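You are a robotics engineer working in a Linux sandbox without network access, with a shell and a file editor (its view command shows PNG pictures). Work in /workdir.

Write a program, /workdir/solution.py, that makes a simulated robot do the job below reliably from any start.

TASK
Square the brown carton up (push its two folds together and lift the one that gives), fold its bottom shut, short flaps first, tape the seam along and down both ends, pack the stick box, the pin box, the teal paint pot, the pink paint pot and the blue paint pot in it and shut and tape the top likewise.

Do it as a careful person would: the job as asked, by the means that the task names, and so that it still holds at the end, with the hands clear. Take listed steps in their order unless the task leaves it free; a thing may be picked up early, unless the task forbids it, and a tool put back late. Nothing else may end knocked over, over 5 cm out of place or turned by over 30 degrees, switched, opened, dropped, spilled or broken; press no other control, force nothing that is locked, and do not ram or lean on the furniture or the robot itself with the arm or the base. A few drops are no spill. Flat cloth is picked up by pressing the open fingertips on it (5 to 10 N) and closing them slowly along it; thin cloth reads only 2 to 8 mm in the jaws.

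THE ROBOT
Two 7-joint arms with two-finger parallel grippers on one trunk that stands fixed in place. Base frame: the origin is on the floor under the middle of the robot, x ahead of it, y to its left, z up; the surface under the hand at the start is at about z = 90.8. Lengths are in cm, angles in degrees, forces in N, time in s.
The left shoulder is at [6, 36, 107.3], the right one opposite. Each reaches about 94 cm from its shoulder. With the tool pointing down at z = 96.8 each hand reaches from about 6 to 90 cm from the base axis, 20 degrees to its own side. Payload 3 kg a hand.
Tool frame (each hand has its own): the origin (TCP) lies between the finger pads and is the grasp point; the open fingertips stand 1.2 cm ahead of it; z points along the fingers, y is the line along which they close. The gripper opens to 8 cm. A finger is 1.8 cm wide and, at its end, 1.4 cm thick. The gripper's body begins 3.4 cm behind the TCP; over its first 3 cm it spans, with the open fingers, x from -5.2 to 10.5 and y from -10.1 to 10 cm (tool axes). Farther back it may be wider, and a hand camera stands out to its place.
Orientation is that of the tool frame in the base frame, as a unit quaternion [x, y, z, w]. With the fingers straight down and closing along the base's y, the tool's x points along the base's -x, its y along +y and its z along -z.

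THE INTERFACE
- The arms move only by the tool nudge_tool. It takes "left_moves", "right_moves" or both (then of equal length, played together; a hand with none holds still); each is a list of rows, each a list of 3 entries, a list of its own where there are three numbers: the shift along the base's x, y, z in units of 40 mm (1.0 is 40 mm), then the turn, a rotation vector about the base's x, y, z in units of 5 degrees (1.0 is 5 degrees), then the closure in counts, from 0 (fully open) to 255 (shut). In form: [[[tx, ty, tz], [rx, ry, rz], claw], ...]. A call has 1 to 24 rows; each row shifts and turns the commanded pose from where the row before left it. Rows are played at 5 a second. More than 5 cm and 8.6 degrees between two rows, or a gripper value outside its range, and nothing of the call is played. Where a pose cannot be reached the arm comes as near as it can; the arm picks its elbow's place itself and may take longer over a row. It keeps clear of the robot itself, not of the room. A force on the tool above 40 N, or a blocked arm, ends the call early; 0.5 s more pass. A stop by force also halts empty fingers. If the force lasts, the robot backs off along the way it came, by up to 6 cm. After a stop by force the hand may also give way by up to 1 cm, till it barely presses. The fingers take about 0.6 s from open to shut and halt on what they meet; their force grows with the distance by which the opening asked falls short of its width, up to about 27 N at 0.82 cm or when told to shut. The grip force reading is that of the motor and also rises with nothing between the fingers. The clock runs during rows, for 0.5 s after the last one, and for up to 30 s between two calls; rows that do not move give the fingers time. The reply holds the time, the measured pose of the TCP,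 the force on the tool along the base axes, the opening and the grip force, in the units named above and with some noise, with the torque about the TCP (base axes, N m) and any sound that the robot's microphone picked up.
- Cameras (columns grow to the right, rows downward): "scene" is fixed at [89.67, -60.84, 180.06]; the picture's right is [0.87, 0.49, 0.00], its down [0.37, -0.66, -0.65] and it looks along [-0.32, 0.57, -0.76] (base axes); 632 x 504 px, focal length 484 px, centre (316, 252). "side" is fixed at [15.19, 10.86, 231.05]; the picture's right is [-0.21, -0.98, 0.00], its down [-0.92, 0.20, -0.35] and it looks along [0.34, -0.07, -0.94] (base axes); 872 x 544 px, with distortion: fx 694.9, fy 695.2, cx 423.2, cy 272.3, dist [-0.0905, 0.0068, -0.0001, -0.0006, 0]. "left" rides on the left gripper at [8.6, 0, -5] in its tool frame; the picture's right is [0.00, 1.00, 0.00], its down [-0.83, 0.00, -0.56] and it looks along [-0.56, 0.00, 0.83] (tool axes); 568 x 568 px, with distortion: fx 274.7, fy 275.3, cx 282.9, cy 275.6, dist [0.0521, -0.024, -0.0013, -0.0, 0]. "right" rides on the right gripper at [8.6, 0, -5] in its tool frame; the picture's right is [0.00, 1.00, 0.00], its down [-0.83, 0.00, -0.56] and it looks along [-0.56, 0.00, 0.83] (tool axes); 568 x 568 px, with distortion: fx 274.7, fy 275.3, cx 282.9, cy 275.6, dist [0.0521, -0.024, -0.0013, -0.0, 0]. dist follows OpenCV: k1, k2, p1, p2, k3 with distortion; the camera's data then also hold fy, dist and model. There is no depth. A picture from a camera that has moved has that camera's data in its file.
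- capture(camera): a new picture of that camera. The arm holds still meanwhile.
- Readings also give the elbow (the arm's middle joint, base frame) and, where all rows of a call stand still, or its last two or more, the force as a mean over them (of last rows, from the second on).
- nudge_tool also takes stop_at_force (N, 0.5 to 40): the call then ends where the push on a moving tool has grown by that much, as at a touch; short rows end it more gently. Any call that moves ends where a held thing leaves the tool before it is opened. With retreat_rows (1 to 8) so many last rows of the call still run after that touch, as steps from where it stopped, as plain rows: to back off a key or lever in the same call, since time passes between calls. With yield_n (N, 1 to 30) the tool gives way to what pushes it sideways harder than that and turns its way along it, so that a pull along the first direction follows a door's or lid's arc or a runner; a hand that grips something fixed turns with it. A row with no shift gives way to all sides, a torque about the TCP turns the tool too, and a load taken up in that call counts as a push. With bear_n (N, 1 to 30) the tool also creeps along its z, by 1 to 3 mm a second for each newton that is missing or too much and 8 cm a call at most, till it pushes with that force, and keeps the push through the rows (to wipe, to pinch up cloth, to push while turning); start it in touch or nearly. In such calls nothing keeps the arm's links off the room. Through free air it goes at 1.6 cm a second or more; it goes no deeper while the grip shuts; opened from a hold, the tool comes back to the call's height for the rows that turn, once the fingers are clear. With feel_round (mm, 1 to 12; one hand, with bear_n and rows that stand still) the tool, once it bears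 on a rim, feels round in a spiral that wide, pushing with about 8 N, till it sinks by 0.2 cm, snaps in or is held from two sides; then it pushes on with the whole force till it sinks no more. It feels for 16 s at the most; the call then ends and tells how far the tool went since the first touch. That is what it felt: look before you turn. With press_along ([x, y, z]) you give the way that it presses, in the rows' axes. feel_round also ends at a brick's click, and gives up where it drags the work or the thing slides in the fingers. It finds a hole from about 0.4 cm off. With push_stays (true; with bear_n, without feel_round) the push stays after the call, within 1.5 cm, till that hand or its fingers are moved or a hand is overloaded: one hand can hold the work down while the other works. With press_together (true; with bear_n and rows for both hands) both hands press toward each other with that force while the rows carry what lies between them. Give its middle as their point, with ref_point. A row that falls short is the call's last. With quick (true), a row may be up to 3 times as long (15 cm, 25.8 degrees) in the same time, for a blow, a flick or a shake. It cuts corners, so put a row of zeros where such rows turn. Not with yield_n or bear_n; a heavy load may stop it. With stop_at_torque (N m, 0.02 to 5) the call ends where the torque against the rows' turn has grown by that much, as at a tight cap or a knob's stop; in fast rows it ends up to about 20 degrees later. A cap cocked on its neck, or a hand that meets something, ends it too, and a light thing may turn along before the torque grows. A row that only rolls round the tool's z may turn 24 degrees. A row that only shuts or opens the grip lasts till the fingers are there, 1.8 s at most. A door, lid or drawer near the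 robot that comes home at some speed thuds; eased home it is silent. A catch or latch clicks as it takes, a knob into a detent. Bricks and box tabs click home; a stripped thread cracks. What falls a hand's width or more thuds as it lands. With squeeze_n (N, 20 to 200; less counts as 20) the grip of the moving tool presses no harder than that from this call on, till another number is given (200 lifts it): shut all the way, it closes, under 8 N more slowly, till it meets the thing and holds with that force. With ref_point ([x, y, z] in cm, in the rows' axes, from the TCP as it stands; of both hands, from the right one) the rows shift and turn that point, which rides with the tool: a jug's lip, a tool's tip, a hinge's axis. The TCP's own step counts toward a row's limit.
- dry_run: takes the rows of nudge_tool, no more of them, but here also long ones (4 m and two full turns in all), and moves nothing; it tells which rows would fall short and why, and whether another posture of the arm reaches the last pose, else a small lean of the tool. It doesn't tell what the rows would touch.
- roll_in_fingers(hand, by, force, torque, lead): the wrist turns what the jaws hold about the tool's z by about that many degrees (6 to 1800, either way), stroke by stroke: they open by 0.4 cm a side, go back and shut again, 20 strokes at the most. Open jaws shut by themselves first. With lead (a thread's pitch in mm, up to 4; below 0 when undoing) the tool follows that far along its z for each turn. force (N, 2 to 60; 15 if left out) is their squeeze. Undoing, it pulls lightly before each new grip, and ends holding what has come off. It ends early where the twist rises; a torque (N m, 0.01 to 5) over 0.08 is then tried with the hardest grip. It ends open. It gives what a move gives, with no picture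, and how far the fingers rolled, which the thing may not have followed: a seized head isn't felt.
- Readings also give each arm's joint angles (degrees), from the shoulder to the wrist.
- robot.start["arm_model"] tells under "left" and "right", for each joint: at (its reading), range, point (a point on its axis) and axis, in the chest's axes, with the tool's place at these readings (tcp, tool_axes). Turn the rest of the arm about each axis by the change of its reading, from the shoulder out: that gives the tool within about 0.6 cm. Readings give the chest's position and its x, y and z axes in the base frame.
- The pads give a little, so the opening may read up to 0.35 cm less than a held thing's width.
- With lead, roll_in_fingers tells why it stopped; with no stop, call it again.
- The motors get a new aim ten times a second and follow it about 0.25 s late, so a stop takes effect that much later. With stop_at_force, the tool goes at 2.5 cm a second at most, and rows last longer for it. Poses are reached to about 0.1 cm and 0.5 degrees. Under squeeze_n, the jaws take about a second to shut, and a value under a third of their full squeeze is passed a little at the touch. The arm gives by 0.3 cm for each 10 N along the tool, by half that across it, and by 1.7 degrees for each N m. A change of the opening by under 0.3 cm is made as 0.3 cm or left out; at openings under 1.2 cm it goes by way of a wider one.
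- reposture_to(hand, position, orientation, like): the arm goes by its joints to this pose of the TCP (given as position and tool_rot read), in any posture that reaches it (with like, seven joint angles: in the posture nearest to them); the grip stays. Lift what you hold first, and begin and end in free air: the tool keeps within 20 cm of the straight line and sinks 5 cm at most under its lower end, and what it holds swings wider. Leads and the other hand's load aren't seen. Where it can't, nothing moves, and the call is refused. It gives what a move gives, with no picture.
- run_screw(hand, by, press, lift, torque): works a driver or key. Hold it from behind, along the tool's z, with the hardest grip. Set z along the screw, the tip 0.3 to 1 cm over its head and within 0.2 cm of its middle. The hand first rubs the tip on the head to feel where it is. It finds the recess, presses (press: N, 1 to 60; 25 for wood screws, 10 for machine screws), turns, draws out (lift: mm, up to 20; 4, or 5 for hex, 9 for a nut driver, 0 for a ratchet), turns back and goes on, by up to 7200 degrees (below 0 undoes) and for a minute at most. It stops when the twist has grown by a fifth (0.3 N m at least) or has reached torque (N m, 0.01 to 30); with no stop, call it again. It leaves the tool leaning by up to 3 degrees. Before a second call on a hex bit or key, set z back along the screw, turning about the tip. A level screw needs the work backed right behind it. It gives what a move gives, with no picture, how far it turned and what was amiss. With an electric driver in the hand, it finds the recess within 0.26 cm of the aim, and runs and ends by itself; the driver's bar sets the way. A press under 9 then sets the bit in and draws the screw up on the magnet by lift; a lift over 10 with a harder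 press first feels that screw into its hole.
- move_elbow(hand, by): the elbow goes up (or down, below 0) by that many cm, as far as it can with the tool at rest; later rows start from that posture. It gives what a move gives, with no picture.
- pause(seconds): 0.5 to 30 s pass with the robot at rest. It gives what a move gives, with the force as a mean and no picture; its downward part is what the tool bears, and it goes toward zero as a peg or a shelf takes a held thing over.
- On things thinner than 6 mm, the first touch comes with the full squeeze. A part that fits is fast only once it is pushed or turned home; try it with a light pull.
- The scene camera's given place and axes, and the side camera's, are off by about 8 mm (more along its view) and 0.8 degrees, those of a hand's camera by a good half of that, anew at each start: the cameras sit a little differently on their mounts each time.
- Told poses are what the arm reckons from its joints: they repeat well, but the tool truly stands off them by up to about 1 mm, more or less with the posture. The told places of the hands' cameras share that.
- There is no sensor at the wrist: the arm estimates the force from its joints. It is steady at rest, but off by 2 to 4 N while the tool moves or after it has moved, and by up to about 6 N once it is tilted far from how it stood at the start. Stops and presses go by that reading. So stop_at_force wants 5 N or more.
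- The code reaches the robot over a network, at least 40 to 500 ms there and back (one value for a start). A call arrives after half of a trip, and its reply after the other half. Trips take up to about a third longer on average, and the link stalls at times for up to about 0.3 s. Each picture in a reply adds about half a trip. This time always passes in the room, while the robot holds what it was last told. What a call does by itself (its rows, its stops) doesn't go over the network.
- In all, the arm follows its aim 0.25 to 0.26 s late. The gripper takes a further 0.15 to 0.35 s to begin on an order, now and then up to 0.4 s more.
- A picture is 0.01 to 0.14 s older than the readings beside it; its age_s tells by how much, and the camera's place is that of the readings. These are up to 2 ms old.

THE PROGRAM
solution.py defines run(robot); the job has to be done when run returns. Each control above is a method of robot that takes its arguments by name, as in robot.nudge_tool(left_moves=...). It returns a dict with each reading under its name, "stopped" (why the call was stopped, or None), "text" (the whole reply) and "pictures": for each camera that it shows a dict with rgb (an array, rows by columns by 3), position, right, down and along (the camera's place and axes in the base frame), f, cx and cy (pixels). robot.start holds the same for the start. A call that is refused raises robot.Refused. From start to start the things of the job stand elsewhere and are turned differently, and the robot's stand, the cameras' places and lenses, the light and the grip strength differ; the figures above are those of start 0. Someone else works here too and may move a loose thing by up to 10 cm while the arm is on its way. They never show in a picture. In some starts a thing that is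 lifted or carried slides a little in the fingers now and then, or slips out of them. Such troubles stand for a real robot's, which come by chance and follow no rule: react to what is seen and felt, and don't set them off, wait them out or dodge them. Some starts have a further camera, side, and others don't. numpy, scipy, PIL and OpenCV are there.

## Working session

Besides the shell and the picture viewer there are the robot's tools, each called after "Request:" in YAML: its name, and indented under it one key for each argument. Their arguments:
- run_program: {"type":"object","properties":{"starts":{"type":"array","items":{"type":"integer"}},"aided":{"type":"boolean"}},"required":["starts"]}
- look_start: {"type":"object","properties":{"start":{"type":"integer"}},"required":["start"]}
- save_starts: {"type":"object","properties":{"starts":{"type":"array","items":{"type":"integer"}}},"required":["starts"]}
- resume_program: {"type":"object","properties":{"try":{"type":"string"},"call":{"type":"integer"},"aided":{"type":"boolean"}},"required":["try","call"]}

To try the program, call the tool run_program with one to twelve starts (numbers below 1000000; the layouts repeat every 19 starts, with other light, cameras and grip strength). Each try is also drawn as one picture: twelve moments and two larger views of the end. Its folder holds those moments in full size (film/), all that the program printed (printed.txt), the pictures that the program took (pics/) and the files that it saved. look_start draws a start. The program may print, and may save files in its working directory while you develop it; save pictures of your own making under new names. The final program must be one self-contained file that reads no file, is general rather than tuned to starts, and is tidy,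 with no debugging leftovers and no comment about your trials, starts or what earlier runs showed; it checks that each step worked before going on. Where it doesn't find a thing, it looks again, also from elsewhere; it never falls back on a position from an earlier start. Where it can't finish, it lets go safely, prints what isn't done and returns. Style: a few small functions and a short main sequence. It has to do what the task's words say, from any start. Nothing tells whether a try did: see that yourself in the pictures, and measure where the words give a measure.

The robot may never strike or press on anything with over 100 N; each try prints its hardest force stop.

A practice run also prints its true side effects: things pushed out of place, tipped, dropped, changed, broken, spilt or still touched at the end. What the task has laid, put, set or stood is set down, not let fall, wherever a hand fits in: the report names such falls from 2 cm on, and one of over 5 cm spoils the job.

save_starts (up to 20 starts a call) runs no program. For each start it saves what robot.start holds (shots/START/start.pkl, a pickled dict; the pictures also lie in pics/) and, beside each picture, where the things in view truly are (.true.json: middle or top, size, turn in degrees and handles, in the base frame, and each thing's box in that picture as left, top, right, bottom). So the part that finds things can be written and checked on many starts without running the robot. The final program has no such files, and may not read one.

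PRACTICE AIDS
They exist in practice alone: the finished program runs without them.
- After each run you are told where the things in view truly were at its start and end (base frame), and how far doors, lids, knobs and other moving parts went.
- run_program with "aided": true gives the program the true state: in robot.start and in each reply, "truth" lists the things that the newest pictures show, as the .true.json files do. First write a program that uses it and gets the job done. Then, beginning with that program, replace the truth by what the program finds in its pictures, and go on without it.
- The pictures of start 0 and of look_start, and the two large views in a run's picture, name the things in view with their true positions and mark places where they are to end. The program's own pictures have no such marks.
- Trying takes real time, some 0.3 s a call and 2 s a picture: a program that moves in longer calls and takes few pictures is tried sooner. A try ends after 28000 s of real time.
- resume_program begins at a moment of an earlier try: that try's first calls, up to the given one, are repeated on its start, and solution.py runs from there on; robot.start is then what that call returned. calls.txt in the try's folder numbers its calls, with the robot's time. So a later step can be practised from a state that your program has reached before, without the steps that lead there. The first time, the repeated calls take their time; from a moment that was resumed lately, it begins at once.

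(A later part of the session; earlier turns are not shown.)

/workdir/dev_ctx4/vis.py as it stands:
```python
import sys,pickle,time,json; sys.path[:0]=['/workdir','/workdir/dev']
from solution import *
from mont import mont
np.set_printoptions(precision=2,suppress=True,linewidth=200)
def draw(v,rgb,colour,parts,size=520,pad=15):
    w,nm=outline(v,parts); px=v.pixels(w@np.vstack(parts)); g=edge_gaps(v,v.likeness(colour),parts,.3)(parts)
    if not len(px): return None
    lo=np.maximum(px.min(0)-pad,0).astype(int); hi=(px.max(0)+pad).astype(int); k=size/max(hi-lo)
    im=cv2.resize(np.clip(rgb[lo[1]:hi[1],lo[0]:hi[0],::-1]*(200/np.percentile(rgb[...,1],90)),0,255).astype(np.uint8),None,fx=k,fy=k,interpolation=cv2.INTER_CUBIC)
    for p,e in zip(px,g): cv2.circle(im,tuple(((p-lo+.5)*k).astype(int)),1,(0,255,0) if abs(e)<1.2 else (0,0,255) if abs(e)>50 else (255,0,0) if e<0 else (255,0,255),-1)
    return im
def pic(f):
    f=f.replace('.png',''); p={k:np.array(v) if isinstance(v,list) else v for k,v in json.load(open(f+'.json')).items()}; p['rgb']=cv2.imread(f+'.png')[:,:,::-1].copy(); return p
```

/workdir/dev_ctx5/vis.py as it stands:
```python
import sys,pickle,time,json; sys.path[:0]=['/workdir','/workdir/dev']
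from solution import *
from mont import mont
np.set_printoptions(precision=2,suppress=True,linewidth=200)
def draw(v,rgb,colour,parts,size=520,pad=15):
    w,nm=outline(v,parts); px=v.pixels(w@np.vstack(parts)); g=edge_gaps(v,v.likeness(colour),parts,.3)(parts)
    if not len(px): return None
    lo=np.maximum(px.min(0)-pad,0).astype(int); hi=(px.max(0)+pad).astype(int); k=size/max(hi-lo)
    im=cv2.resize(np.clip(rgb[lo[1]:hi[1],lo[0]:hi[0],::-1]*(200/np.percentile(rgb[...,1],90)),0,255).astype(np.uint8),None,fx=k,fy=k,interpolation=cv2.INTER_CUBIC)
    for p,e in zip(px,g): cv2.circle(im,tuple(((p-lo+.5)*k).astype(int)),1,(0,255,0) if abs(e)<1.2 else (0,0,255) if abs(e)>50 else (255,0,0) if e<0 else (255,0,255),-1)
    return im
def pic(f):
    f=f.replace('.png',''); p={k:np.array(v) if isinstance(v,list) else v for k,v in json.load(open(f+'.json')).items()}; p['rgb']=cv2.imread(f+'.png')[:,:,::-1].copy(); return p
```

Request:
run_program:
  starts: [9,30]
  aided: true

```text
start 9: the program ran to its end; ended at 1243 s after 517 calls; force stops 0; side effects: none; picture: runs/061_start9/film.png
truly, at the start (base frame, cm): brown carton middle [68.6, 16.9, 90.5], turned -72.0 degrees; stick box middle [93.8, 49.9, 91.7], turned -157.0 degrees; brown carton inside top [64.4, 15.5, 99.2], turned -72.0 degrees; pin box middle [78.2, 38.4, 92.1], turned 43.0 degrees; teal paint pot middle [69.2, 37.0, 92.3], turned 84.0 degrees; pink paint pot middle [63.0, 60.0, 92.3], turned -152.0 degrees; blue paint pot middle [61.3, -14.3, 92.3], turned 128.0 degrees; brown carton back bottom flap middle [64.8, -2.2, 91.5], turned to 0.0 degrees (shut 90.0, open 0.0); brown carton right bottom flap middle [66.2, -5.4, 90.8], turned to -0.0 degrees (shut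 90.0, open 0.0); brown carton back wall middle [73.7, 0.7, 91.5], turned to 178.0 degrees (shut 90.0, open 0.0); brown carton right wall middle [74.8, -2.7, 90.8], turned to 2.0 degrees (shut 90.0, open 0.0); brown carton right top flap middle [83.4, 0.0, 90.8], turned to -0.0 degrees (shut 90.0, open 0.0); brown carton back top flap middle [82.7, 3.5, 91.5], turned to 0.0 degrees (shut 90.0, open 0.0); blue tape gun middle [84.0, -22.0, 93.2], turned 13.0 degrees; brown carton front bottom flap middle [59.7, 14.0, 90.5], turned to 0.0 degrees (shut 90.0, open 0.0); brown carton left bottom flap middle [59.0, 17.5, 91.2], turned to 0.0 degrees (shut 90.0, open 0.0)
truly, at the end (base frame, cm): brown carton middle [66.5, -4.4, 95.5], turned 169.0 degrees; stick box middle [67.9, 4.6, 92.1], turned 79.0 degrees; brown carton inside top [68.1, 4.1, 91.1], turned 169.0 degrees; pin box middle [59.7, 9.2, 92.8], turned -101.0 degrees; teal paint pot middle [76.3, -0.9, 93.0], turned 159.0 degrees; pink paint pot middle [58.3, 2.7, 93.0], turned -81.0 degrees; blue paint pot middle [77.5, 5.9, 93.0], turned 125.0 degrees; brown carton front top flap middle [67.3, -0.2, 100.6], turned to 90.2 degrees (shut 90.0, open 0.0); brown carton back top flap middle [68.5, 8.5, 100.6], turned to 90.3 degrees (shut 90.0, open 0.0); brown carton right top flap middle [60.2, 5.7, 100.2], turned to 90.0 degrees (shut 90.0, open 0.0); brown carton back wall middle [69.3, 12.7, 95.5], turned to 91.4 degrees (shut 90.0, open 0.0); brown carton left top flap middle [75.6, 2.6, 100.2], turned to 90.0 degrees (shut 90.0, open 0.0); brown carton right wall middle [55.9, 6.4, 95.5], turned to 88.6 degrees (shut 90.0, open 0.0); brown carton front bottom flap middle [67.3, -0.2, 90.5], turned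 to 90.0 degrees (shut 90.0, open 0.0); brown carton back bottom flap middle [68.5, 8.5, 90.5], turned to 90.0 degrees (shut 90.0, open 0.0); brown carton left wall middle [79.9, 1.9, 95.5], turned to 88.6 degrees (shut 90.0, open 0.0)
truly, parts that move: brown carton back bottom flap turns from 90 (shut) to 0 (open) degrees: 0 at the start, -0.3 to 90.3 on the way, 90 at the end; brown carton right bottom flap turns from 90 (shut) to 0 (open) degrees: -0 at the start, -0.5 to 130.2 on the way, 89.7 at the end; brown carton back wall turns from 90 (shut) to 0 (open) degrees: 178 at the start, 85.6 to 178 on the way, 91.4 at the end; brown carton right wall turns from 90 (shut) to 0 (open) degrees: 2 at the start, 2 to 94.4 on the way, 88.6 at the end; brown carton right top flap turns from 90 (shut) to 0 (open) degrees: -0 at the start, -0.4 to 127.4 on the way, 90 at the end; brown carton back top flap turns from 90 (shut) to 0 (open) degrees: 0 at the start, -6.7 to 90.3 on the way, 90.3 at the end; brown carton front bottom flap turns from 90 (shut) to 0 (open) degrees: 0 at the start, 0 to 90.3 on the way, 90 at the end; brown carton left bottom flap turns from 90 (shut) to 0 (open) degrees: 0 at the start, -0.7 to 126.8 on the way, 89.7 at the end
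Looking again: the stick box has been moved.
done

start 30: the program ran to its end; ended at 378 s after 168 calls; force stops 0; side effects: kit gun is still touched; picture: runs/061_start30/film.png
truly, at the start (base frame, cm): brown carton middle [71.9, 5.8, 90.4], turned -86.0 degrees; stick box middle [93.8, 32.5, 91.6], turned 37.0 degrees; brown carton inside top [67.5, 5.5, 99.1], turned -86.0 degrees; pin box middle [75.9, 24.3, 92.0], turned 107.0 degrees; teal paint pot middle [60.0, 23.8, 92.2], turned 29.0 degrees; pink paint pot middle [77.8, 44.0, 92.2], turned -175.0 degrees; blue paint pot middle [59.4, -30.3, 92.2], turned -74.0 degrees; brown carton back bottom flap middle [63.9, -11.9, 91.4], turned to 0.0 degrees (shut 90.0, open 0.0); brown carton right bottom flap middle [64.5, -15.3, 90.7], turned to -0.0 degrees (shut 90.0, open 0.0); brown carton back wall middle [73.2, -11.1, 91.4], turned to 178.0 degrees (shut 90.0, open 0.0); brown carton right wall middle [73.5, -14.7, 90.7], turned to 2.0 degrees (shut 90.0, open 0.0); brown carton front bottom flap middle [62.6, 5.1, 90.4], turned to 0.0 degrees (shut 90.0, open 0.0); brown carton left bottom flap middle [62.7, 8.6, 91.1], turned to 0.0 degrees (shut 90.0, open 0.0); brown carton left wall middle [71.7, 9.3, 91.1], turned to 2.0 degrees (shut 90.0, open 0.0); brown carton back top flap middle [82.6, -10.4, 91.4], turned to 0.0 degrees (shut 90.0, open 0.0); brown carton right top flap middle [82.4, -14.0, 90.7], turned to -0.0 degrees (shut 90.0, open 0.0)
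truly, at the end (base frame, cm): brown carton middle [63.3, -15.3, 91.1], turned 11.0 degrees; stick box middle [93.8, 32.5, 91.6], turned 37.0 degrees; pin box middle [75.9, 24.3, 92.0], turned 107.0 degrees; teal paint pot middle [60.0, 26.0, 92.2], turned 32.0 degrees; pink paint pot middle [77.8, 44.0, 92.2], turned -175.0 degrees; blue paint pot middle [59.4, -30.7, 92.2], turned -75.0 degrees; blue tape gun middle [83.2, -35.1, 95.6], turned 14.0 degrees; brown carton back top flap middle [61.7, -4.6, 107.7], turned to -1.0 degrees (shut 90.0, open 0.0); brown carton front bottom flap middle [65.1, -24.2, 93.2], turned to 17.9 degrees (shut 90.0, open 0.0); brown carton right bottom flap middle [72.1, -17.7, 100.3], turned to 88.5 degrees (shut 90.0, open 0.0); brown carton back bottom flap middle [65.0, -21.6, 105.7], turned to 51.9 degrees (shut 90.0, open 0.0); brown carton back wall middle [63.5, -13.8, 108.4], turned to 91.5 degrees (shut 90.0, open 0.0); brown carton right top flap middle [73.6, -3.4, 99.0], turned to -0.0 degrees (shut 90.0, open 0.0); brown carton right wall middle [75.4, -12.2, 99.8], turned to 88.5 degrees (shut 90.0, open 0.0); brown carton left bottom flap middle [56.6, -20.9, 100.1], turned to 86.3 degrees (shut 90.0, open 0.0); brown carton left top flap middle [49.7, -8.1, 99.1], turned to 0.0 degrees (shut 90.0, open 0.0)
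truly, parts that move: brown carton back bottom flap turns from 90 (shut) to 0 (open) degrees: 0 at the start, -0.4 to 90.3 on the way, 51.9 at the end; brown carton right bottom flap turns from 90 (shut) to 0 (open) degrees: -0 at the start, -0.1 to 128.5 on the way, 88.5 at the end; brown carton back wall turns from 90 (shut) to 0 (open) degrees: 178 at the start, 85.6 to 178 on the way, 91.5 at the end; brown carton right wall turns from 90 (shut) to 0 (open) degrees: 2 at the start, 2 to 94.4 on the way, 88.5 at the end; brown carton front bottom flap turns from 90 (shut) to 0 (open) degrees: 0 at the start, -8.9 to 90.3 on the way, 17.9 at the end; brown carton left bottom flap turns from 90 (shut) to 0 (open) degrees: 0 at the start, -0.5 to 130.1 on the way, 86.3 at the end; brown carton left wall turns from 90 (shut) to 0 (open) degrees: 2 at the start, 2 to 94.4 on the way, 88.1 at the end; brown carton back top flap turns from 90 (shut) to 0 (open) degrees: 0 at the start, -5.5 to 3.2 on the way, -1 at the end
FAILED 377.7 the arm was stopped: stopped in row 8 (right hand): the arm was blocked (forearm on something outside); the commanded pose is now the measured one [('tape_seam', 965), ('use_gun', 945), ('keep_at', 594), ('attempt', 939), ('move', 216)]
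```

```bash
cd /workdir; cat runs/061_start9/log.txt | cut -c1-220
```

```text
  see carton None 0.55 
  see carton None 0.55 
  see carton [67.9 16.  17.1] 0.65 err [-0.73 -0.94]
  see blue paint pot [ 61.2 -14.3   2.7] 0.92 err [-0.12 -0.05]
  see teal paint pot [69.1 36.9 -4.4] 0.87 err [-0.05 -0.14]
  see pink paint pot [63.1 59.8  0.3] 0.70 err [ 0.11 -0.22]
  see pin box [78.3 38.3 40.5] 0.73 err [ 0.12 -0.14]
  see stick box [94.1 49.8 23.7] 0.89 err [ 0.28 -0.15]
  see tape gun [ 75.2 -25.9  13.3] 0.86 err [-0.14 -0.05]
  see carton [68.6 16.9 17.4] 0.91 err [-0.   -0.03]
felt 90.32 (90.57) at [ 65. -21.  92.] 44.3  (68.6, 16.9, 90.5, -72.0, 0) [0.3, -0.9, 0.7] [1.0, -0.8, 1.2] 7.99 0.0 
  see blue paint pot [ 61.2 -14.3  -3.2] 0.92 err [-0.11 -0.04]
  see teal paint pot [ 69.2  36.9 -10.7] 0.87 err [-0.05 -0.13]
  see pink paint pot [63.1 59.7 -2.8] 0.73 err [ 0.13 -0.25]
  see pin box [78.3 38.3 40.6] 0.72 err [ 0.13 -0.13]
  see stick box [94.1 49.8 23.7] 0.89 err [ 0.29 -0.13]
  see tape gun [ 75.2 -25.9  13.6] 0.89 err [-0.1 -0.1]
  see carton [68.6 16.9 17.4] 0.91 err [-0.   -0.02]
== survey0 46.2
  park teal paint pot left [69. 37.] grip [165.   0.   7.] ('->', 66.0, 42.0)
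  see teal paint pot [69.  37.1 -2.3] 0.78 err [-0.21  0.08]
took teal paint pot 68.3  (68.6, 16.9, 90.5, -72.0, 0) [-0.3, -0.9, 3.3] [-1.4, -0.5, 0.6] 4.7 7.97 
  see teal paint pot [66.1 42.1  5.2] 0.96 err [-0.1   0.05]
  see carton [68.5 16.9 17.7] 0.98 err [-0.09 -0.02]
pushed -26.8 98.2  (68.3, 18.1, 90.5, -73.0, 0) [-3.9, 10.3, 3.3] [2.5, -12.4, 1.1] 0.0 7.99  l[-0.01, 0.56, 0.01] r[0.33, -0.79, -0.05]
20 101.1 rw=20 (68.3, 18.1, 90.5, -73.0, 0) [-4.0, 11.1, 3.4] [1.8, -11.8, 1.7] 0.0 7.99  l[-0.02, 0.61, 0.01] r[0.31, -0.67, 0.09]
45 105.9 rw=46 (71.2, 8.4, 90.6, -86.0, 0) [-0.7, 9.1, -1.5] [0.2, -5.0, 5.7] 0.0 7.99 
square 113.8  (71.4, 6.3, 90.5, -87.0, 0) [-1.4, 4.1, 0.1] [0.5, -2.2, 10.2] 0.0 7.92  r[0.05, 0.08, 0.63]
tube [71.2  6.4  3.  91.2] 0.49 [71.39553646  6.         90.32177916] 122.0  (71.4, 6.3, 90.5, -87.0, 0) [-0.7, 3.7, 0.5] [0.3, -1.5, 11.8] 0.0 7.94  r[0.03, 0.15, 0.62]
pinched 138.5  (71.5, 6.7, 90.5, -87.0, 0) [-2.2, 4.2, 0.8] [-1.6, -0.9, 0.4] 0.34 0.34 
  see standing [67.6  4.2  0.2 89.7 -0.   1.2] 0.76 true [67.5  4.2] 0.0 89.5
== erect0 168.8
creased 186.6 lbf=127 rbf=130 (58.8, 4.5, 104.0, -90.0, 90) [-1.1, -1.5, 7.7] [-2.0, 0.5, 7.2] 7.97 7.99 
  see standing [67.6  4.4  0.1 88.6 70.5  1.1] 0.82 true [67.6  4.5] 0.0 88.6
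== creased0 203.8
turned 218.7 lbf=67 rbf=69 rw=88 (66.0, -4.5, 104.0, -10.0, 90) [0.8, 1.7, 1.2] [-0.8, -0.8, 1.1] 0.34 0.34 
  see standing [67.8  4.1 79.8 87.9 70.  -0.1] 0.81 true [67.5  4. ] 80.0 87.8
== turned0 231.9
held 247.4 rw=88 (66.0, -4.5, 104.0, -10.0, 90) [0.2, 0.4, 4.3] [0.5, -4.6, -0.8] 7.99 0.34 
45 251.7 fbf=44 rbf=92 (65.9, -4.3, 104.0, -11.0, 90) [-1.9, 2.5, 2.6] [0.2, -2.9, 0.9] 7.99 0.34 
61 256.8 fbf=60 rbf=87 rw=88 (66.0, -4.1, 104.0, -10.0, 90) [-1.0, -1.5, 1.1] [1.3, -1.0, 0.7] 7.99 0.34 
88 263.8 bbf=82 fbf=60 (65.9, -4.6, 104.0, -11.0, 90) [-1.3, 5.5, 8.5] [-0.9, -6.6, 0.5] 7.99 0.34 
astride 272.2 bbf=58 fbf=61 (65.9, -4.5, 104.0, -11.0, 90) [-3.0, 5.0, 7.4] [-0.1, -5.4, -1.2] 7.99 0.34 
down 285.7  (65.9, -4.6, 104.0, -11.0, 90) [1.2, 1.1, 16.9] [1.9, -1.9, -0.6] 7.87 1.22  l[-0.08, -0.18, 0.97]
  see standing [67.8  4.1 78.7 88.8 90.6 91.6] 0.79 true [67.6  3.9] 79.0 88.6
== fold_shut0 291.0
  see tape gun [ 75.  -25.7  11.9] 0.74 err [-0.32  0.13]
roller [ 0.5   0.06 -0.32] 0.88 315.8  (65.9, -4.6, 104.0, -11.0, 90) [0.4, 0.2, 16.1] [-1.1, -1.5, -3.2] 7.9 2.21  l[-0.09, -0.18, 0.95]
      gun [ 0.35 -0.02  2.84]
(15.5, -8, 15) 318.7  (65.9, -4.6, 104.0, -11.0, 90) [0.2, 1.2, 16.0] [-1.4, -1.8, -3.2] 7.9 2.21  l[-0.09, -0.18, 0.95]
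(12.1, -8, 15) 321.2  (65.8, -4.6, 104.0, -11.0, 90) [-3.2, 1.0, 16.8] [7.5, -2.7, -4.3] 7.92 2.35  l[-0.18, -0.2, 0.95]
(12.1, -0.3, 20) 325.9  (65.8, -4.6, 104.0, -11.0, 90) [-2.6, 1.2, 16.6] [1.8, -0.5, -2.6] 7.92 2.28 rip l[-0.19, -0.19, 0.95]
(11.8, 1.7, 22) 328.5  (65.8, -4.6, 104.0, -11.0, 90) [-2.7, 1.0, 16.1] [1.0, 0.7, -4.3] 7.92 2.21  l[-0.19, -0.19, 0.95]
lid 109.29 331.2  (65.8, -4.6, 104.0, -11.0, 90) [-2.6, 0.9, 16.4] [1.3, -0.8, 4.1] 7.92 2.21  l[-0.19, -0.19, 0.94]
(6, 0.7, 8) 333.4  (65.8, -4.6, 104.0, -11.0, 90) [-1.9, 0.7, 15.9] [0.6, -0.9, 10.4] 7.92 2.21 rip l[-0.19, -0.19, 0.94] r[-0.01, -0.21, 0.62]
(-12.3, 0.1, 60) 357.5  (65.8, -4.4, 104.0, -11.0, 90) [-0.8, 1.4, 13.7] [0.6, -1.6, 0.9] 7.99 2.26 rip, rip l[-0.01, -0.04, 0.69]
(-12.7, -1.2, 65) 361.7  (66.6, -4.7, 104.0, -10.0, 90) [-1.2, 1.1, 12.7] [-6.4, -0.7, -2.5] 7.99 2.21 rip l[-0.02, -0.04, 0.69]
(-12.7, -7.8, 65) 365.8  (66.6, -4.7, 104.0, -10.0, 90) [-0.8, 1.3, 13.0] [-3.1, 1.4, -2.3] 7.99 2.21 rip l[-0.02, -0.04, 0.69]
(-13.6, -5.5, 37) 372.9  (66.6, -4.7, 104.0, -10.0, 90) [-1.0, 1.0, 13.0] [-0.6, 0.3, -3.7] 7.99 2.21  l[-0.01, -0.04, 0.69]
(-21, 3, 20, 10) 376.2  (66.6, -4.7, 104.0, -10.0, 90) [-0.4, 0.9, 13.8] [0.0, -0.7, -3.8] 7.99 2.21 snap l[-0.0, -0.03, 0.69]
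      gun [0.46 0.04 2.16]
  see standing [68.3  3.9 80.1 88.5 86.6 88. ] 0.80 true [68.1  3.8] 80.0 88.6
tape [0.55 0.57 0.65]
tape [0.6  0.64 0.66]
== tape_seam0 408.5
squeeze 420.1  (66.7, -4.6, 104.0, -10.0, 90) [-1.7, 9.5, 2.1] [-1.9, -7.9, 0.4] 7.99 7.99 
set 432.1  (67.2, -4.6, 95.6, 170.0, 90) [-3.4, 10.0, 6.8] [-1.7, -5.6, 8.3] 7.99 7.99  l[0.19, 0.59, -0.0]
  see standing [68.4  4.  80.4 91.1  0.4  1.5] 0.83 true [68.6  3.9] 260.0 88.6
== over1 444.0
turned 467.3  (55.5, 3.8, 95.5, 90.0, 90) [0.7, 1.4, 3.0] [-0.4, -2.6, 3.1] 0.34 0.34 
  see standing [64.2  4.1 -0.1 91.7  0.7 -6.4] 0.85 true [64.2  3.9] 180.0 88.7
== turn_upright1 478.8
  pack blue paint pot right [ 61. -14.] grip [-90.   0.   7.]
  see blue paint pot [ 60.8 -15.1   1.8] 0.84 err [-0.12 -0.11]
took blue paint pot 492.4 btf=-7 ftf=-7 (55.5, 3.9, 95.5, 90.0, 90) [-0.6, -0.7, 0.6] [-0.5, 0.6, 3.3] 7.99 4.73 
in 508.9 btf=-7 (55.5, 3.9, 95.5, 90.0, 90) [-2.1, 0.4, 1.1] [0.2, 0.9, 3.2] 7.99 4.73 
       blue paint pot [ 3.3 -2.3  2.6] 37.0 7
behind 517.4 btf=-7 (55.5, 3.9, 95.5, 90.0, 90) [-1.5, 0.4, 0.8] [-0.6, 1.5, 1.9] 7.99 0.0 
pushed 526.1 btf=-7 (55.5, 3.9, 95.5, 90.0, 90) [-1.5, 0.5, 1.1] [-1.2, -0.1, 1.0] 7.99 7.99 
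       blue paint pot [ 3.5 -9.1  2.7] 46.0 0
  see standing [64.2  4.1 -0.1 91.7  1.1 -6.3] 0.83 true [64.2  3.9] 180.0 88.7
  pack teal paint pot left [66. 42.] grip [0. 0. 7.]
  see teal paint pot [66.3 42.  -2.7] 1.00 err [0.1  0.02]
took teal paint pot 550.7 btf=-7 ftf=-7 (55.5, 3.9, 95.5, 90.0, 90) [0.6, -0.7, 3.1] [-2.0, -1.1, 0.8] 4.75 7.99 
in 567.0 ftf=-7 (55.5, 3.9, 95.5, 90.0, 90) [0.1, -0.2, 0.5] [-0.8, 0.4, 0.2] 4.75 7.99 
       teal paint pot [-3.2 -2.4  2.6] 89.0 6
behind 575.7 ftf=-7 (55.5, 3.9, 95.5, 90.0, 90) [0.9, 0.0, 1.7] [0.3, -0.9, 3.5] 0.0 7.99 
pushed 584.0 ftf=-7 (55.5, 3.9, 95.5, 90.0, 90) [-0.9, 1.0, 1.4] [0.5, -0.8, 1.4] 7.99 7.99 
       teal paint pot [-3.4 -9.2  2.7] 79.0 0
  see standing [64.2  4.1 -0.1 91.7  0.8 -6.3] 0.87 true [64.2  3.9] 180.0 88.6
  pack pin box left [78. 38.] grip [41.  0.  7.]
  see pin box [77.9 38.1 43. ] 0.79 err [-0.27 -0.28]
took pin box 609.2 btf=-7 ftf=-7 (55.5, 3.9, 95.5, 90.0, 90) [-1.1, -1.6, 1.8] [0.1, 0.6, -0.8] 4.87 7.99 
in 628.7 btf=-7 (55.5, 3.9, 95.5, 90.0, 90) [0.3, 0.4, -0.5] [0.5, 1.5, 0.0] 4.87 7.99 
       pin box [3.4 2.3 2.4] 180.0 6
behind 637.9 btf=-7 (55.5, 3.9, 95.5, 90.0, 90) [-0.4, -0.8, 2.4] [0.2, -1.2, -0.6] 0.0 7.99 
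pushed 646.4 btf=-7 (55.5, 3.9, 95.5, 90.0, 90) [0.7, -2.1, 1.0] [-0.2, -0.4, 0.9] 7.99 7.99 
       pin box [3.4 8.9 2.5] 180.0 0
  see standing [64.2  4.1 -0.1 91.7  0.7 -6.4] 0.87 true [64.2  3.9] 180.0 88.6
  park pink paint pot left [63. 60.] grip [90. 46.  7.] ('->', 64.0, 50.0)
  see pink paint pot [63.  60.1  3.1] 1.00 err [-0.02  0.12]
took pink paint pot 670.5 btf=-7 ftf=-7 (55.5, 3.9, 95.5, 90.0, 90) [0.2, 0.2, 1.1] [0.6, -0.5, -0.1] 4.75 7.99 
  see pink paint pot [ 64.   49.9 -12.3] 1.00 err [-0.07 -0.01]
  pack pink paint pot left [64. 50.] grip [0. 0. 7.]
  see pink paint pot [64.2 49.9 -2.2] 0.90 err [ 0.14 -0.03]
took pink paint pot 701.2 btf=-7 ftf=-7 (55.5, 3.9, 95.5, 90.0, 90) [1.8, -1.5, 1.1] [-0.2, -0.5, -0.4] 4.73 7.99 
in 718.1 ftf=-7 (55.5, 3.9, 95.5, 90.0, 90) [-0.2, -2.3, 2.0] [0.1, -1.0, 0.2] 4.73 7.99 
       pink paint pot [-3.3  2.5  2.6] -162.0 7
behind 726.6 ftf=-7 (55.5, 3.9, 95.5, 90.0, 90) [-1.3, -0.2, 0.6] [-0.5, 0.7, 0.5] 0.0 7.99 
pushed 734.9 ftf=-7 (55.5, 3.9, 95.5, 90.0, 90) [0.3, -1.7, 0.2] [-0.7, -0.8, 0.8] 7.97 7.99 
       pink paint pot [-3.2  9.1  2.7] -160.0 0
  see standing [64.2  4.1 -0.1 91.6  0.5 -6.3] 0.86 true [64.2  3.9] 180.0 88.6
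  park stick box left [94. 50.] grip [ 0 46  0] ('->', 82.0, 50.0)
  see stick box [93.8 49.9 23.5] 1.00 err [0.02 0.05]
  see stick box [86.3 50.2 24.4] 1.00 err [-0.01  0.21]
Looking again: the stick box has been moved.
  see stick box None 0.55 
  see tape gun None 0.55 
  see stick box [86.7 50.  24.9] 0.95 err [ 0.38 -0.  ]
  see tape gun [ 75.5 -26.1  14.1] 1.00 
  see standing [64.2  4.1 -0.1 91.8  0.4 -6.4] 0.86 true [64.2  3.9] 180.0 88.6
  park stick box left [87. 50.] grip [25. 15.  7.] ('->', 82.0, 50.0)
  see stick box [86.3 50.1 24.3] 0.93 err [0.04 0.09]
took stick box 808.6 btf=-7 ftf=-7 (55.5, 3.9, 95.5, 90.0, 90) [-0.5, -0.5, -0.7] [-0.3, -1.3, 0.8] 4.42 7.99 
  see stick box [82.  50.2 25.2] 1.00 err [0.11 0.15]
  pack stick box left [82. 50.] grip [25.  0.  7.]
  see stick box [82.2 50.2 25.4] 0.98 err [0.34 0.21]
took stick box 836.9 btf=-7 ftf=-7 (55.5, 3.9, 95.5, 90.0, 90) [-0.3, -2.0, 2.9] [-1.3, -1.4, 0.0] 4.39 7.99 
in 857.7 btf=-7 ftf=-7 (55.5, 3.9, 95.5, 90.0, 90) [-1.0, -1.4, 1.9] [-2.2, 0.3, 1.0] 4.39 7.99 
       stick box [0.4 0.  1.8] 0.0 0
  see standing [64.2  4.1 -0.1 91.6  0.6 -6.3] 0.86 true [64.2  3.9] 180.0 88.6
== pack1 868.0
creased 886.0 ltf=130 rtf=127 (55.6, 4.1, 95.5, 90.0, 90) [-1.0, -2.3, 7.0] [0.2, 0.4, 5.9] 7.99 7.99 
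  see standing [64.3  4.3 -0.1 91.8 81.2 -6.4] 0.88 true [64.3  4.1] 180.0 88.6
== creased1 904.0
turned 921.9 ltf=69 rtf=67 (66.5, -4.6, 95.5, 170.0, 90) [-2.2, 3.1, 1.1] [-1.5, 1.3, 0.0] 0.34 0.34 
  see standing [67.8  4.  79.9 90.8 81.1 -6.2] 0.80 true [68.   3.9] 260.0 88.6
== turned1 935.6
held 951.3 btf=-6 ftf=-6 ltf=92 rtf=92 (66.5, -4.6, 95.5, 170.0, 90) [-1.4, -2.4, 5.7] [-1.4, -4.2, 0.4] 7.97 0.34 
45 956.2 btf=-6 ftf=44 ltf=92 rtf=93 (66.4, -4.4, 95.6, 169.0, 90) [-0.4, -0.3, 5.0] [-4.4, -3.5, -0.3] 7.97 0.34 
61 961.2 btf=-6 ftf=60 rtf=87 (66.5, -4.3, 95.6, 169.0, 90) [0.4, -0.4, -0.1] [-1.1, -1.0, 1.2] 7.97 0.34 
88 968.3 btf=83 ftf=60 (66.5, -4.5, 95.6, 169.0, 90) [0.0, 4.2, 7.6] [-2.7, -5.8, -1.5] 7.97 0.34 
astride 976.8 btf=60 ftf=61 (66.5, -4.4, 95.5, 169.0, 90) [0.7, 2.6, 6.0] [-1.8, -4.5, -0.4] 7.99 0.34 
down 989.6  (66.5, -4.4, 95.5, 169.0, 90) [-1.6, 1.3, 16.8] [-0.2, -3.0, -1.6] 7.85 1.22  l[-0.06, -0.18, 1.06]
  see standing [68.   4.2 79.7 90.6 83.1 87.1] 0.70 true [68.2  4.1] 259.0 88.6
== fold_shut1 995.6
  see tape gun [ 75.2 -25.7  12.3] 0.74 err [-0.28  0.17]
roller [ 0.6  -0.04  0.25] 0.85 1020.7  (66.5, -4.4, 95.5, 169.0, 90) [-0.8, 0.1, 17.0] [-2.1, -2.0, -3.5] 7.87 2.21  l[-0.06, -0.19, 1.04]
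      gun [0.37 0.01 2.81]
(15.5, -8, 15) 1023.6  (66.5, -4.4, 95.5, 169.0, 90) [-2.0, 1.4, 16.6] [0.4, -0.9, -4.2] 7.87 2.21  l[-0.05, -0.19, 1.04]
(12.1, -8, 15) 1026.2  (66.5, -4.4, 95.5, 169.0, 90) [-2.2, 1.9, 16.8] [8.2, -1.4, -4.3] 7.87 2.35  l[-0.05, -0.19, 1.04]
(12.1, -0.3, 20) 1030.9  (66.5, -4.4, 95.5, 169.0, 90) [-1.2, 1.5, 16.4] [-1.2, -1.9, -1.6] 7.87 2.28 rip l[-0.05, -0.19, 1.04]
(11.8, 1.7, 22) 1033.4  (66.5, -4.4, 95.5, 169.0, 90) [-1.4, 1.6, 16.6] [-1.7, -1.8, -2.8] 7.87 2.21  l[-0.05, -0.19, 1.04]
lid 100.61 1037.2  (66.5, -4.4, 95.5, 169.0, 90) [-0.6, 1.6, 16.3] [-2.2, -0.8, 6.3] 7.87 2.21  l[-0.05, -0.19, 1.04] r[-0.14, 0.06, 0.66]
(6, 0.7, 8) 1039.3  (66.5, -4.4, 95.5, 169.0, 90) [-1.3, 1.8, 16.8] [0.2, 0.7, 10.3] 7.87 2.21 rip l[-0.05, -0.19, 1.04] r[-0.04, 0.02, 0.79]
(-12.3, 0.1, 60) 1062.4  (66.5, -4.4, 95.5, 169.0, 90) [-1.5, -1.0, 12.5] [-2.7, -1.2, 2.9] 7.97 2.26 rip, rip l[0.08, -0.1, 0.63]
(-12.7, -1.2, 65) 1066.6  (66.5, -4.4, 95.6, 169.0, 90) [-1.8, -0.7, 12.2] [-7.3, 1.3, -4.2] 7.97 2.23 rip l[0.05, -0.07, 0.63]
(-12.7, -7.8, 65) 1070.8  (66.5, -4.4, 95.6, 169.0, 90) [-1.2, 0.1, 11.9] [-6.9, 2.2, -3.7] 7.97 2.23 rip, snap, rip, rip l[0.05, -0.06, 0.63]
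(-13.6, -5.5, 37) 1077.8  (66.5, -4.4, 95.6, 169.0, 90) [-1.9, -0.2, 12.2] [-2.9, 0.3, -5.7] 7.97 2.23  l[0.07, -0.07, 0.63]
(-21, 3, 20, 10) 1081.4  (66.5, -4.4, 95.6, 169.0, 90) [-2.2, -0.6, 12.7] [-2.4, -0.1, -4.3] 7.97 2.21 snap l[0.07, -0.08, 0.63]
      gun [ 0.37 -0.02  2.26]
  see standing [68.   4.2 79.5 91.  83.5 84.6] 0.80 true [68.2  4.1] 259.0 88.6
  see tape gun [ 75.  -25.8  12.3] 0.73 err [-0.33  0.17]
roller [0.58 0.15 1.46] 0.85 1148.2  (66.5, -4.4, 95.5, 169.0, 90) [-2.0, 0.8, 18.0] [-1.9, -0.5, -3.9] 7.97 2.21  l[0.0, -0.04, 0.98]
      gun [0.45 0.02 2.85]
(15.5, -8, 15) 1151.2  (66.5, -4.4, 95.5, 169.0, 90) [-1.4, 0.3, 17.2] [-1.3, 0.0, -3.6] 7.97 2.21  l[0.0, -0.04, 0.98]
(12.1, -8, 15) 1153.7  (66.5, -4.4, 95.5, 169.0, 90) [-2.7, 1.1, 18.1] [9.5, -2.4, -2.1] 7.97 2.35  l[0.0, -0.04, 0.98]
(12.1, -0.3, 20) 1158.4  (66.5, -4.4, 95.5, 169.0, 90) [-1.8, 1.5, 17.7] [-0.6, -0.2, -3.7] 7.97 2.28 rip l[0.0, -0.04, 0.98]
(11.8, 1.7, 22) 1160.9  (66.5, -4.4, 95.5, 169.0, 90) [-1.7, 0.8, 17.5] [-1.5, -1.0, -3.9] 7.97 2.21  l[0.0, -0.04, 0.98]
lid 100.87 1163.8  (66.5, -4.4, 95.5, 169.0, 90) [-1.3, 0.9, 17.2] [-0.4, 0.2, 4.9] 7.97 2.21  l[0.0, -0.04, 0.98]
(6, 0.7, 8) 1165.9  (66.5, -4.4, 95.5, 169.0, 90) [-1.2, 0.5, 17.0] [1.6, 0.8, 7.5] 7.97 2.21 rip l[0.0, -0.04, 0.98] r[-0.11, -0.02, 0.67]
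(-12.3, 0.1, 60) 1190.0  (66.5, -4.4, 95.5, 169.0, 90) [-2.6, -1.6, 17.0] [-0.7, -0.6, 0.0] 7.97 2.23 rip l[0.0, -0.02, 0.56]
(-12.7, -1.2, 65) 1194.1  (66.5, -4.4, 95.6, 169.0, 90) [-2.4, -1.7, 15.5] [-7.6, 1.1, -2.8] 7.97 2.23 rip l[-0.01, -0.01, 0.56] r[-0.53, 0.18, 0.05]
(-12.7, -7.8, 65) 1198.3  (66.5, -4.4, 95.6, 169.0, 90) [-0.8, -1.5, 14.2] [-5.6, -0.1, -2.2] 7.97 2.23 rip, rip, snap, rip, rip l[0.0, -0.04, 0.56]
(-13.6, -5.5, 37) 1205.6  (66.5, -4.4, 95.6, 169.0, 90) [-1.6, 0.3, 14.4] [-1.9, 0.2, -4.7] 7.97 2.23  l[0.05, -0.01, 0.59]
(-21, 3, 20, 10) 1208.9  (66.5, -4.4, 95.6, 169.0, 90) [-1.6, -0.4, 15.2] [-1.7, 1.5, -3.5] 7.97 2.21 snap l[0.04, -0.01, 0.59]
      gun [0.48 0.   2.62]
  see standing [67.9  4.2 79.5 91.  83.8 84.5] 0.77 true [68.2  4.1] 259.0 88.6
tape [0.66 0.66 0.71]
tape [0.67 0.68 0.71]
== tape_seam1 1241.7
done
```

View /workdir/runs/061_start9/film.png

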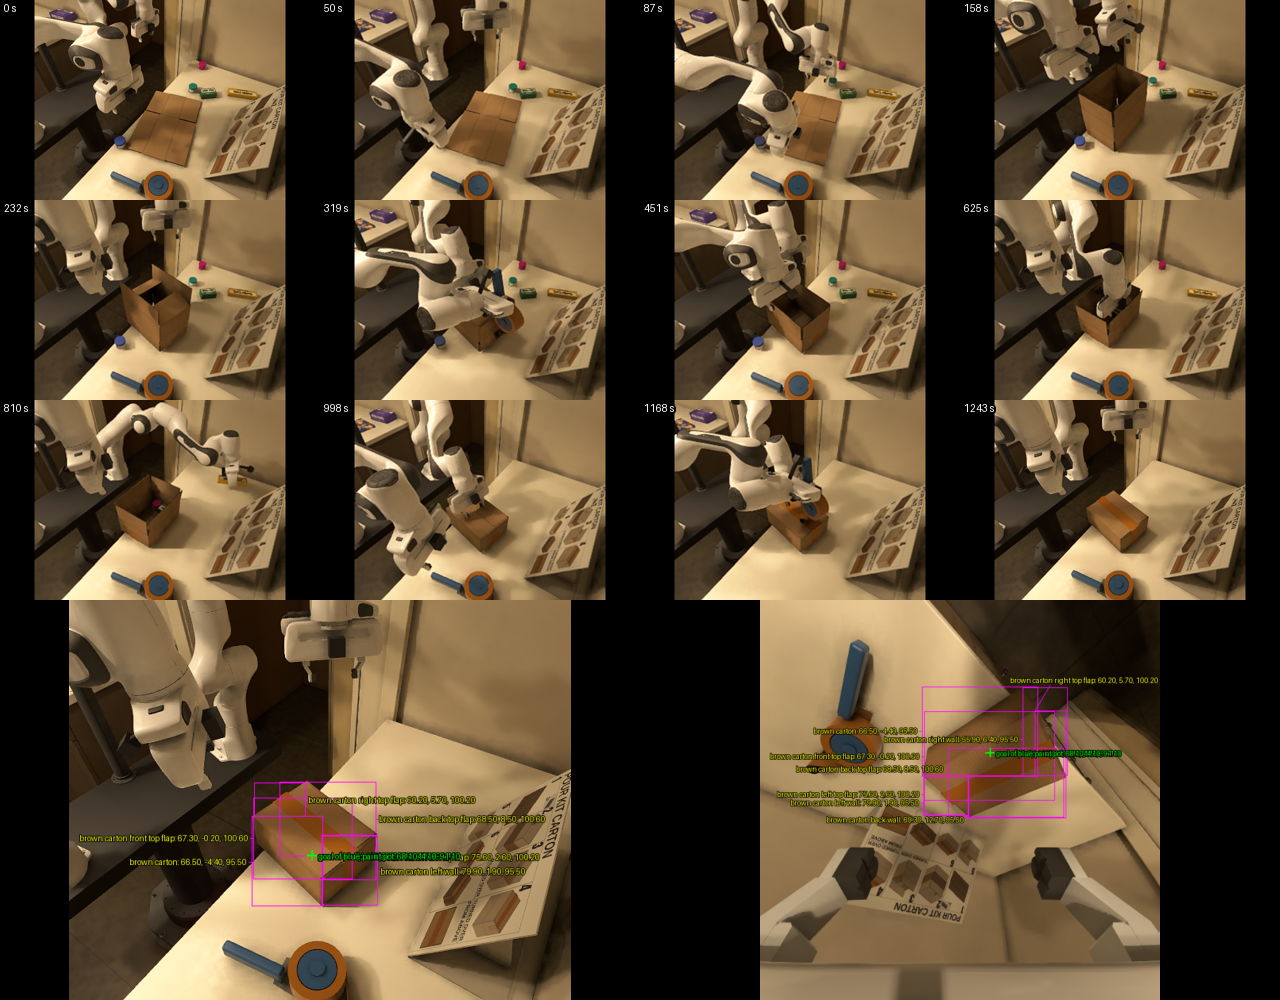

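```bash
cd /workdir; tail -22 runs/061_start30/log.txt | cut -c1-250; cat dev/walls.py; ls runs/061_start9/pics | grep png | tail -5; ls runs/061_start9/film runs/061_start30/film; tail -8 runs/061_start30/calls.txt | cut -c1-200
```

```text
astride 258.5 bbf=59 fbf=60 lbf=92 rbf=93 rw=88 (63.6, -12.3, 104.0, -10.0, 90) [1.4, 2.4, 9.0] [2.6, -2.2, 1.8] 7.99 0.36  l[-0.01, -0.06, 0.66]
down 270.2 ftf=3 rw=88 (63.6, -12.4, 103.9, -10.0, 90) [0.4, -0.2, 17.2] [2.0, 0.6, -0.9] 7.85 1.26  l[-0.15, -0.23, 1.16]
  see standing [65.6 -3.7 79.2 88.2 87.2 90.3] 0.76 true [65.1 -3.9] 80.0 87.7
== fold_shut0 275.7
  see tape gun [ 72.6 -39.6  12.9] 0.70 err [-0.29  0.14]
roller [0.12 0.19 1.63] 0.72 300.0 ftf=3 rw=88 [0.1, -1.0, 16.9] [-1.9, -1.2, -5.9] 7.88 2.2  l[-0.15, -0.24, 1.12]
      gun [0.17 0.03 2.89]
(15.5, -8, 15) 302.6 ftf=3 rw=88 [0.3, -0.7, 16.7] [-0.8, -0.9, -4.9] 7.88 2.2  l[-0.15, -0.24, 1.12]
(12.1, -8, 15) 305.0 ftf=3 rw=88 [-2.1, -0.4, 16.9] [10.3, -0.4, -5.4] 7.88 2.3  l[-0.21, -0.27, 1.13]
(12.1, -0.3, 20) 309.6 ftf=3 rw=88 [-1.7, 0.0, 16.7] [0.9, -1.7, -5.3] 7.88 2.27  l[-0.22, -0.27, 1.13]
(11.8, 1.7, 22) 312.1 ftf=3 rw=88 [-2.1, -0.4, 17.1] [-1.4, -1.3, -5.4] 7.88 2.2  l[-0.22, -0.27, 1.13]
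lid 108.50 318.5 ftf=3 rw=88 [-1.5, -0.4, 16.6] [3.6, -1.4, -1.8] 7.88 2.23  l[-0.22, -0.27, 1.13]
(6, 0.7, 8) 320.6 ftf=3 rw=88 [-2.0, -0.5, 17.0] [6.6, -0.3, -1.5] 7.88 2.81  l[-0.22, -0.27, 1.13]
(-12.3, 0.1, 60) 343.0 fbf=28 rw=88 [0.1, 0.1, 15.3] [1.6, -0.6, 0.1] 7.99 2.3  l[0.01, -0.11, 1.03]
(-12.7, -1.2, 65) 347.0 fbf=29 rw=88 [0.2, -0.1, 14.2] [-7.0, 0.0, 5.0] 7.99 2.41  l[-0.03, -0.12, 1.03]
(-12.7, -7.8, 65) 351.1 fbf=34 btf=-3 rw=88 [0.4, -0.2, 14.4] [-7.3, 2.6, 6.0] 7.99 3.2  l[-0.04, -0.11, 1.03] r[-0.21, 0.4, 0.56]
(-13.6, -5.5, 37) 357.9 fbf=33 btf=-3 rw=88 [0.2, 0.0, 14.3] [-9.8, 2.2, 9.8] 7.99 3.38  l[-0.05, -0.11, 1.03] r[-0.35, 0.43, 0.62]
(-21, 3, 20, 10) 361.1 fbf=-9 btf=-6 rw=88 [-0.1, -0.1, 15.0] [-0.9, 1.4, -5.1] 7.99 2.2  l[0.0, -0.12, 1.01]
FAILED 377.7 the arm was stopped: stopped in row 8 (right hand): the arm was blocked (forearm on something outside); the commanded pose is now the measured one [('tape_seam', 965), ('use_gun', 945), ('keep_at', 594), ('attempt', 939), ('move', 216)]
 377.7 bbf=52 fbf=18 lbf=86 [0.1, 0.6, -1.9] [0.5, -0.2, -6.1] 7.99 2.2 
 l p [63.97, 8.37, 119.57] aim [ 63.95   8.44 119.48] T [-0.24, 0.28, -0.06] q [8, 11, 2, 96, 58, 80, 75]
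 r p [77.74, -38.29, 96.26] aim [ 77.74 -38.29  96.26] T [-0.12, 0.32, -0.07] q [16, 29, -20, 101, 27, 34, -35]
# rectified end walls: walls.py pkl pic1 pic2 ...
from vis import *
import solution as S
from fake import Fake
S.STATE=open(sys.argv[1],'rb').read(); g=Rig(Fake(n=29)); b=LOAD(g); ims=[]
for f in sys.argv[2:]:
    p=pic(f); h=f.split('_')[-1][:-4]; v=View(h,p,0,b.mount.get(h,np.zeros(6))); s=np.sign(b.foot.local(v.at)[1])
    x,z=np.meshgrid(np.arange(-10,10,.05),np.arange(12,-2,-.05)); im=sample(p['rgb'][...,::-1].copy(),v.pixels(v.local(b.foot.world(np.dstack([x,0*x+12.35*s,z])))))
    im=np.uint8(np.clip(im*(150/np.median(im[...,2])),0,255))
    for k in range(0,11,2): cv2.putText(im,'- %d'%k,(0,int((12-k)*20)+4),0,.4,(255,0,0))
    ims.append(im)
cv2.imwrite('/workdir/view/a.png',np.hstack(ims))
530_right.png
536_left.png
572_left.png
573_right.png
574_scene.png
runs/061_start30/film:
00_0s.png
01_20s.png
02_52s.png
03_72s.png
04_92s.png
05_124s.png
06_151s.png
07_197s.png
08_232s.png
09_276s.png
10_347s.png
11_378s.png

runs/061_start9/film:
00_0s.png
01_50s.png
02_87s.png
03_158s.png
04_232s.png
05_319s.png
06_451s.png
07_625s.png
08_810s.png
09_998s.png
10_1168s.png
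11_1243s.png
161 357.9 s nudge_tool
162 361.1 s nudge_tool
163 362.9 s nudge_tool
164 368.3 s nudge_tool
165 373.7 s nudge_tool
166 375.3 s nudge_tool
167 377.7 s nudge_tool
168 377.8 s capture
```

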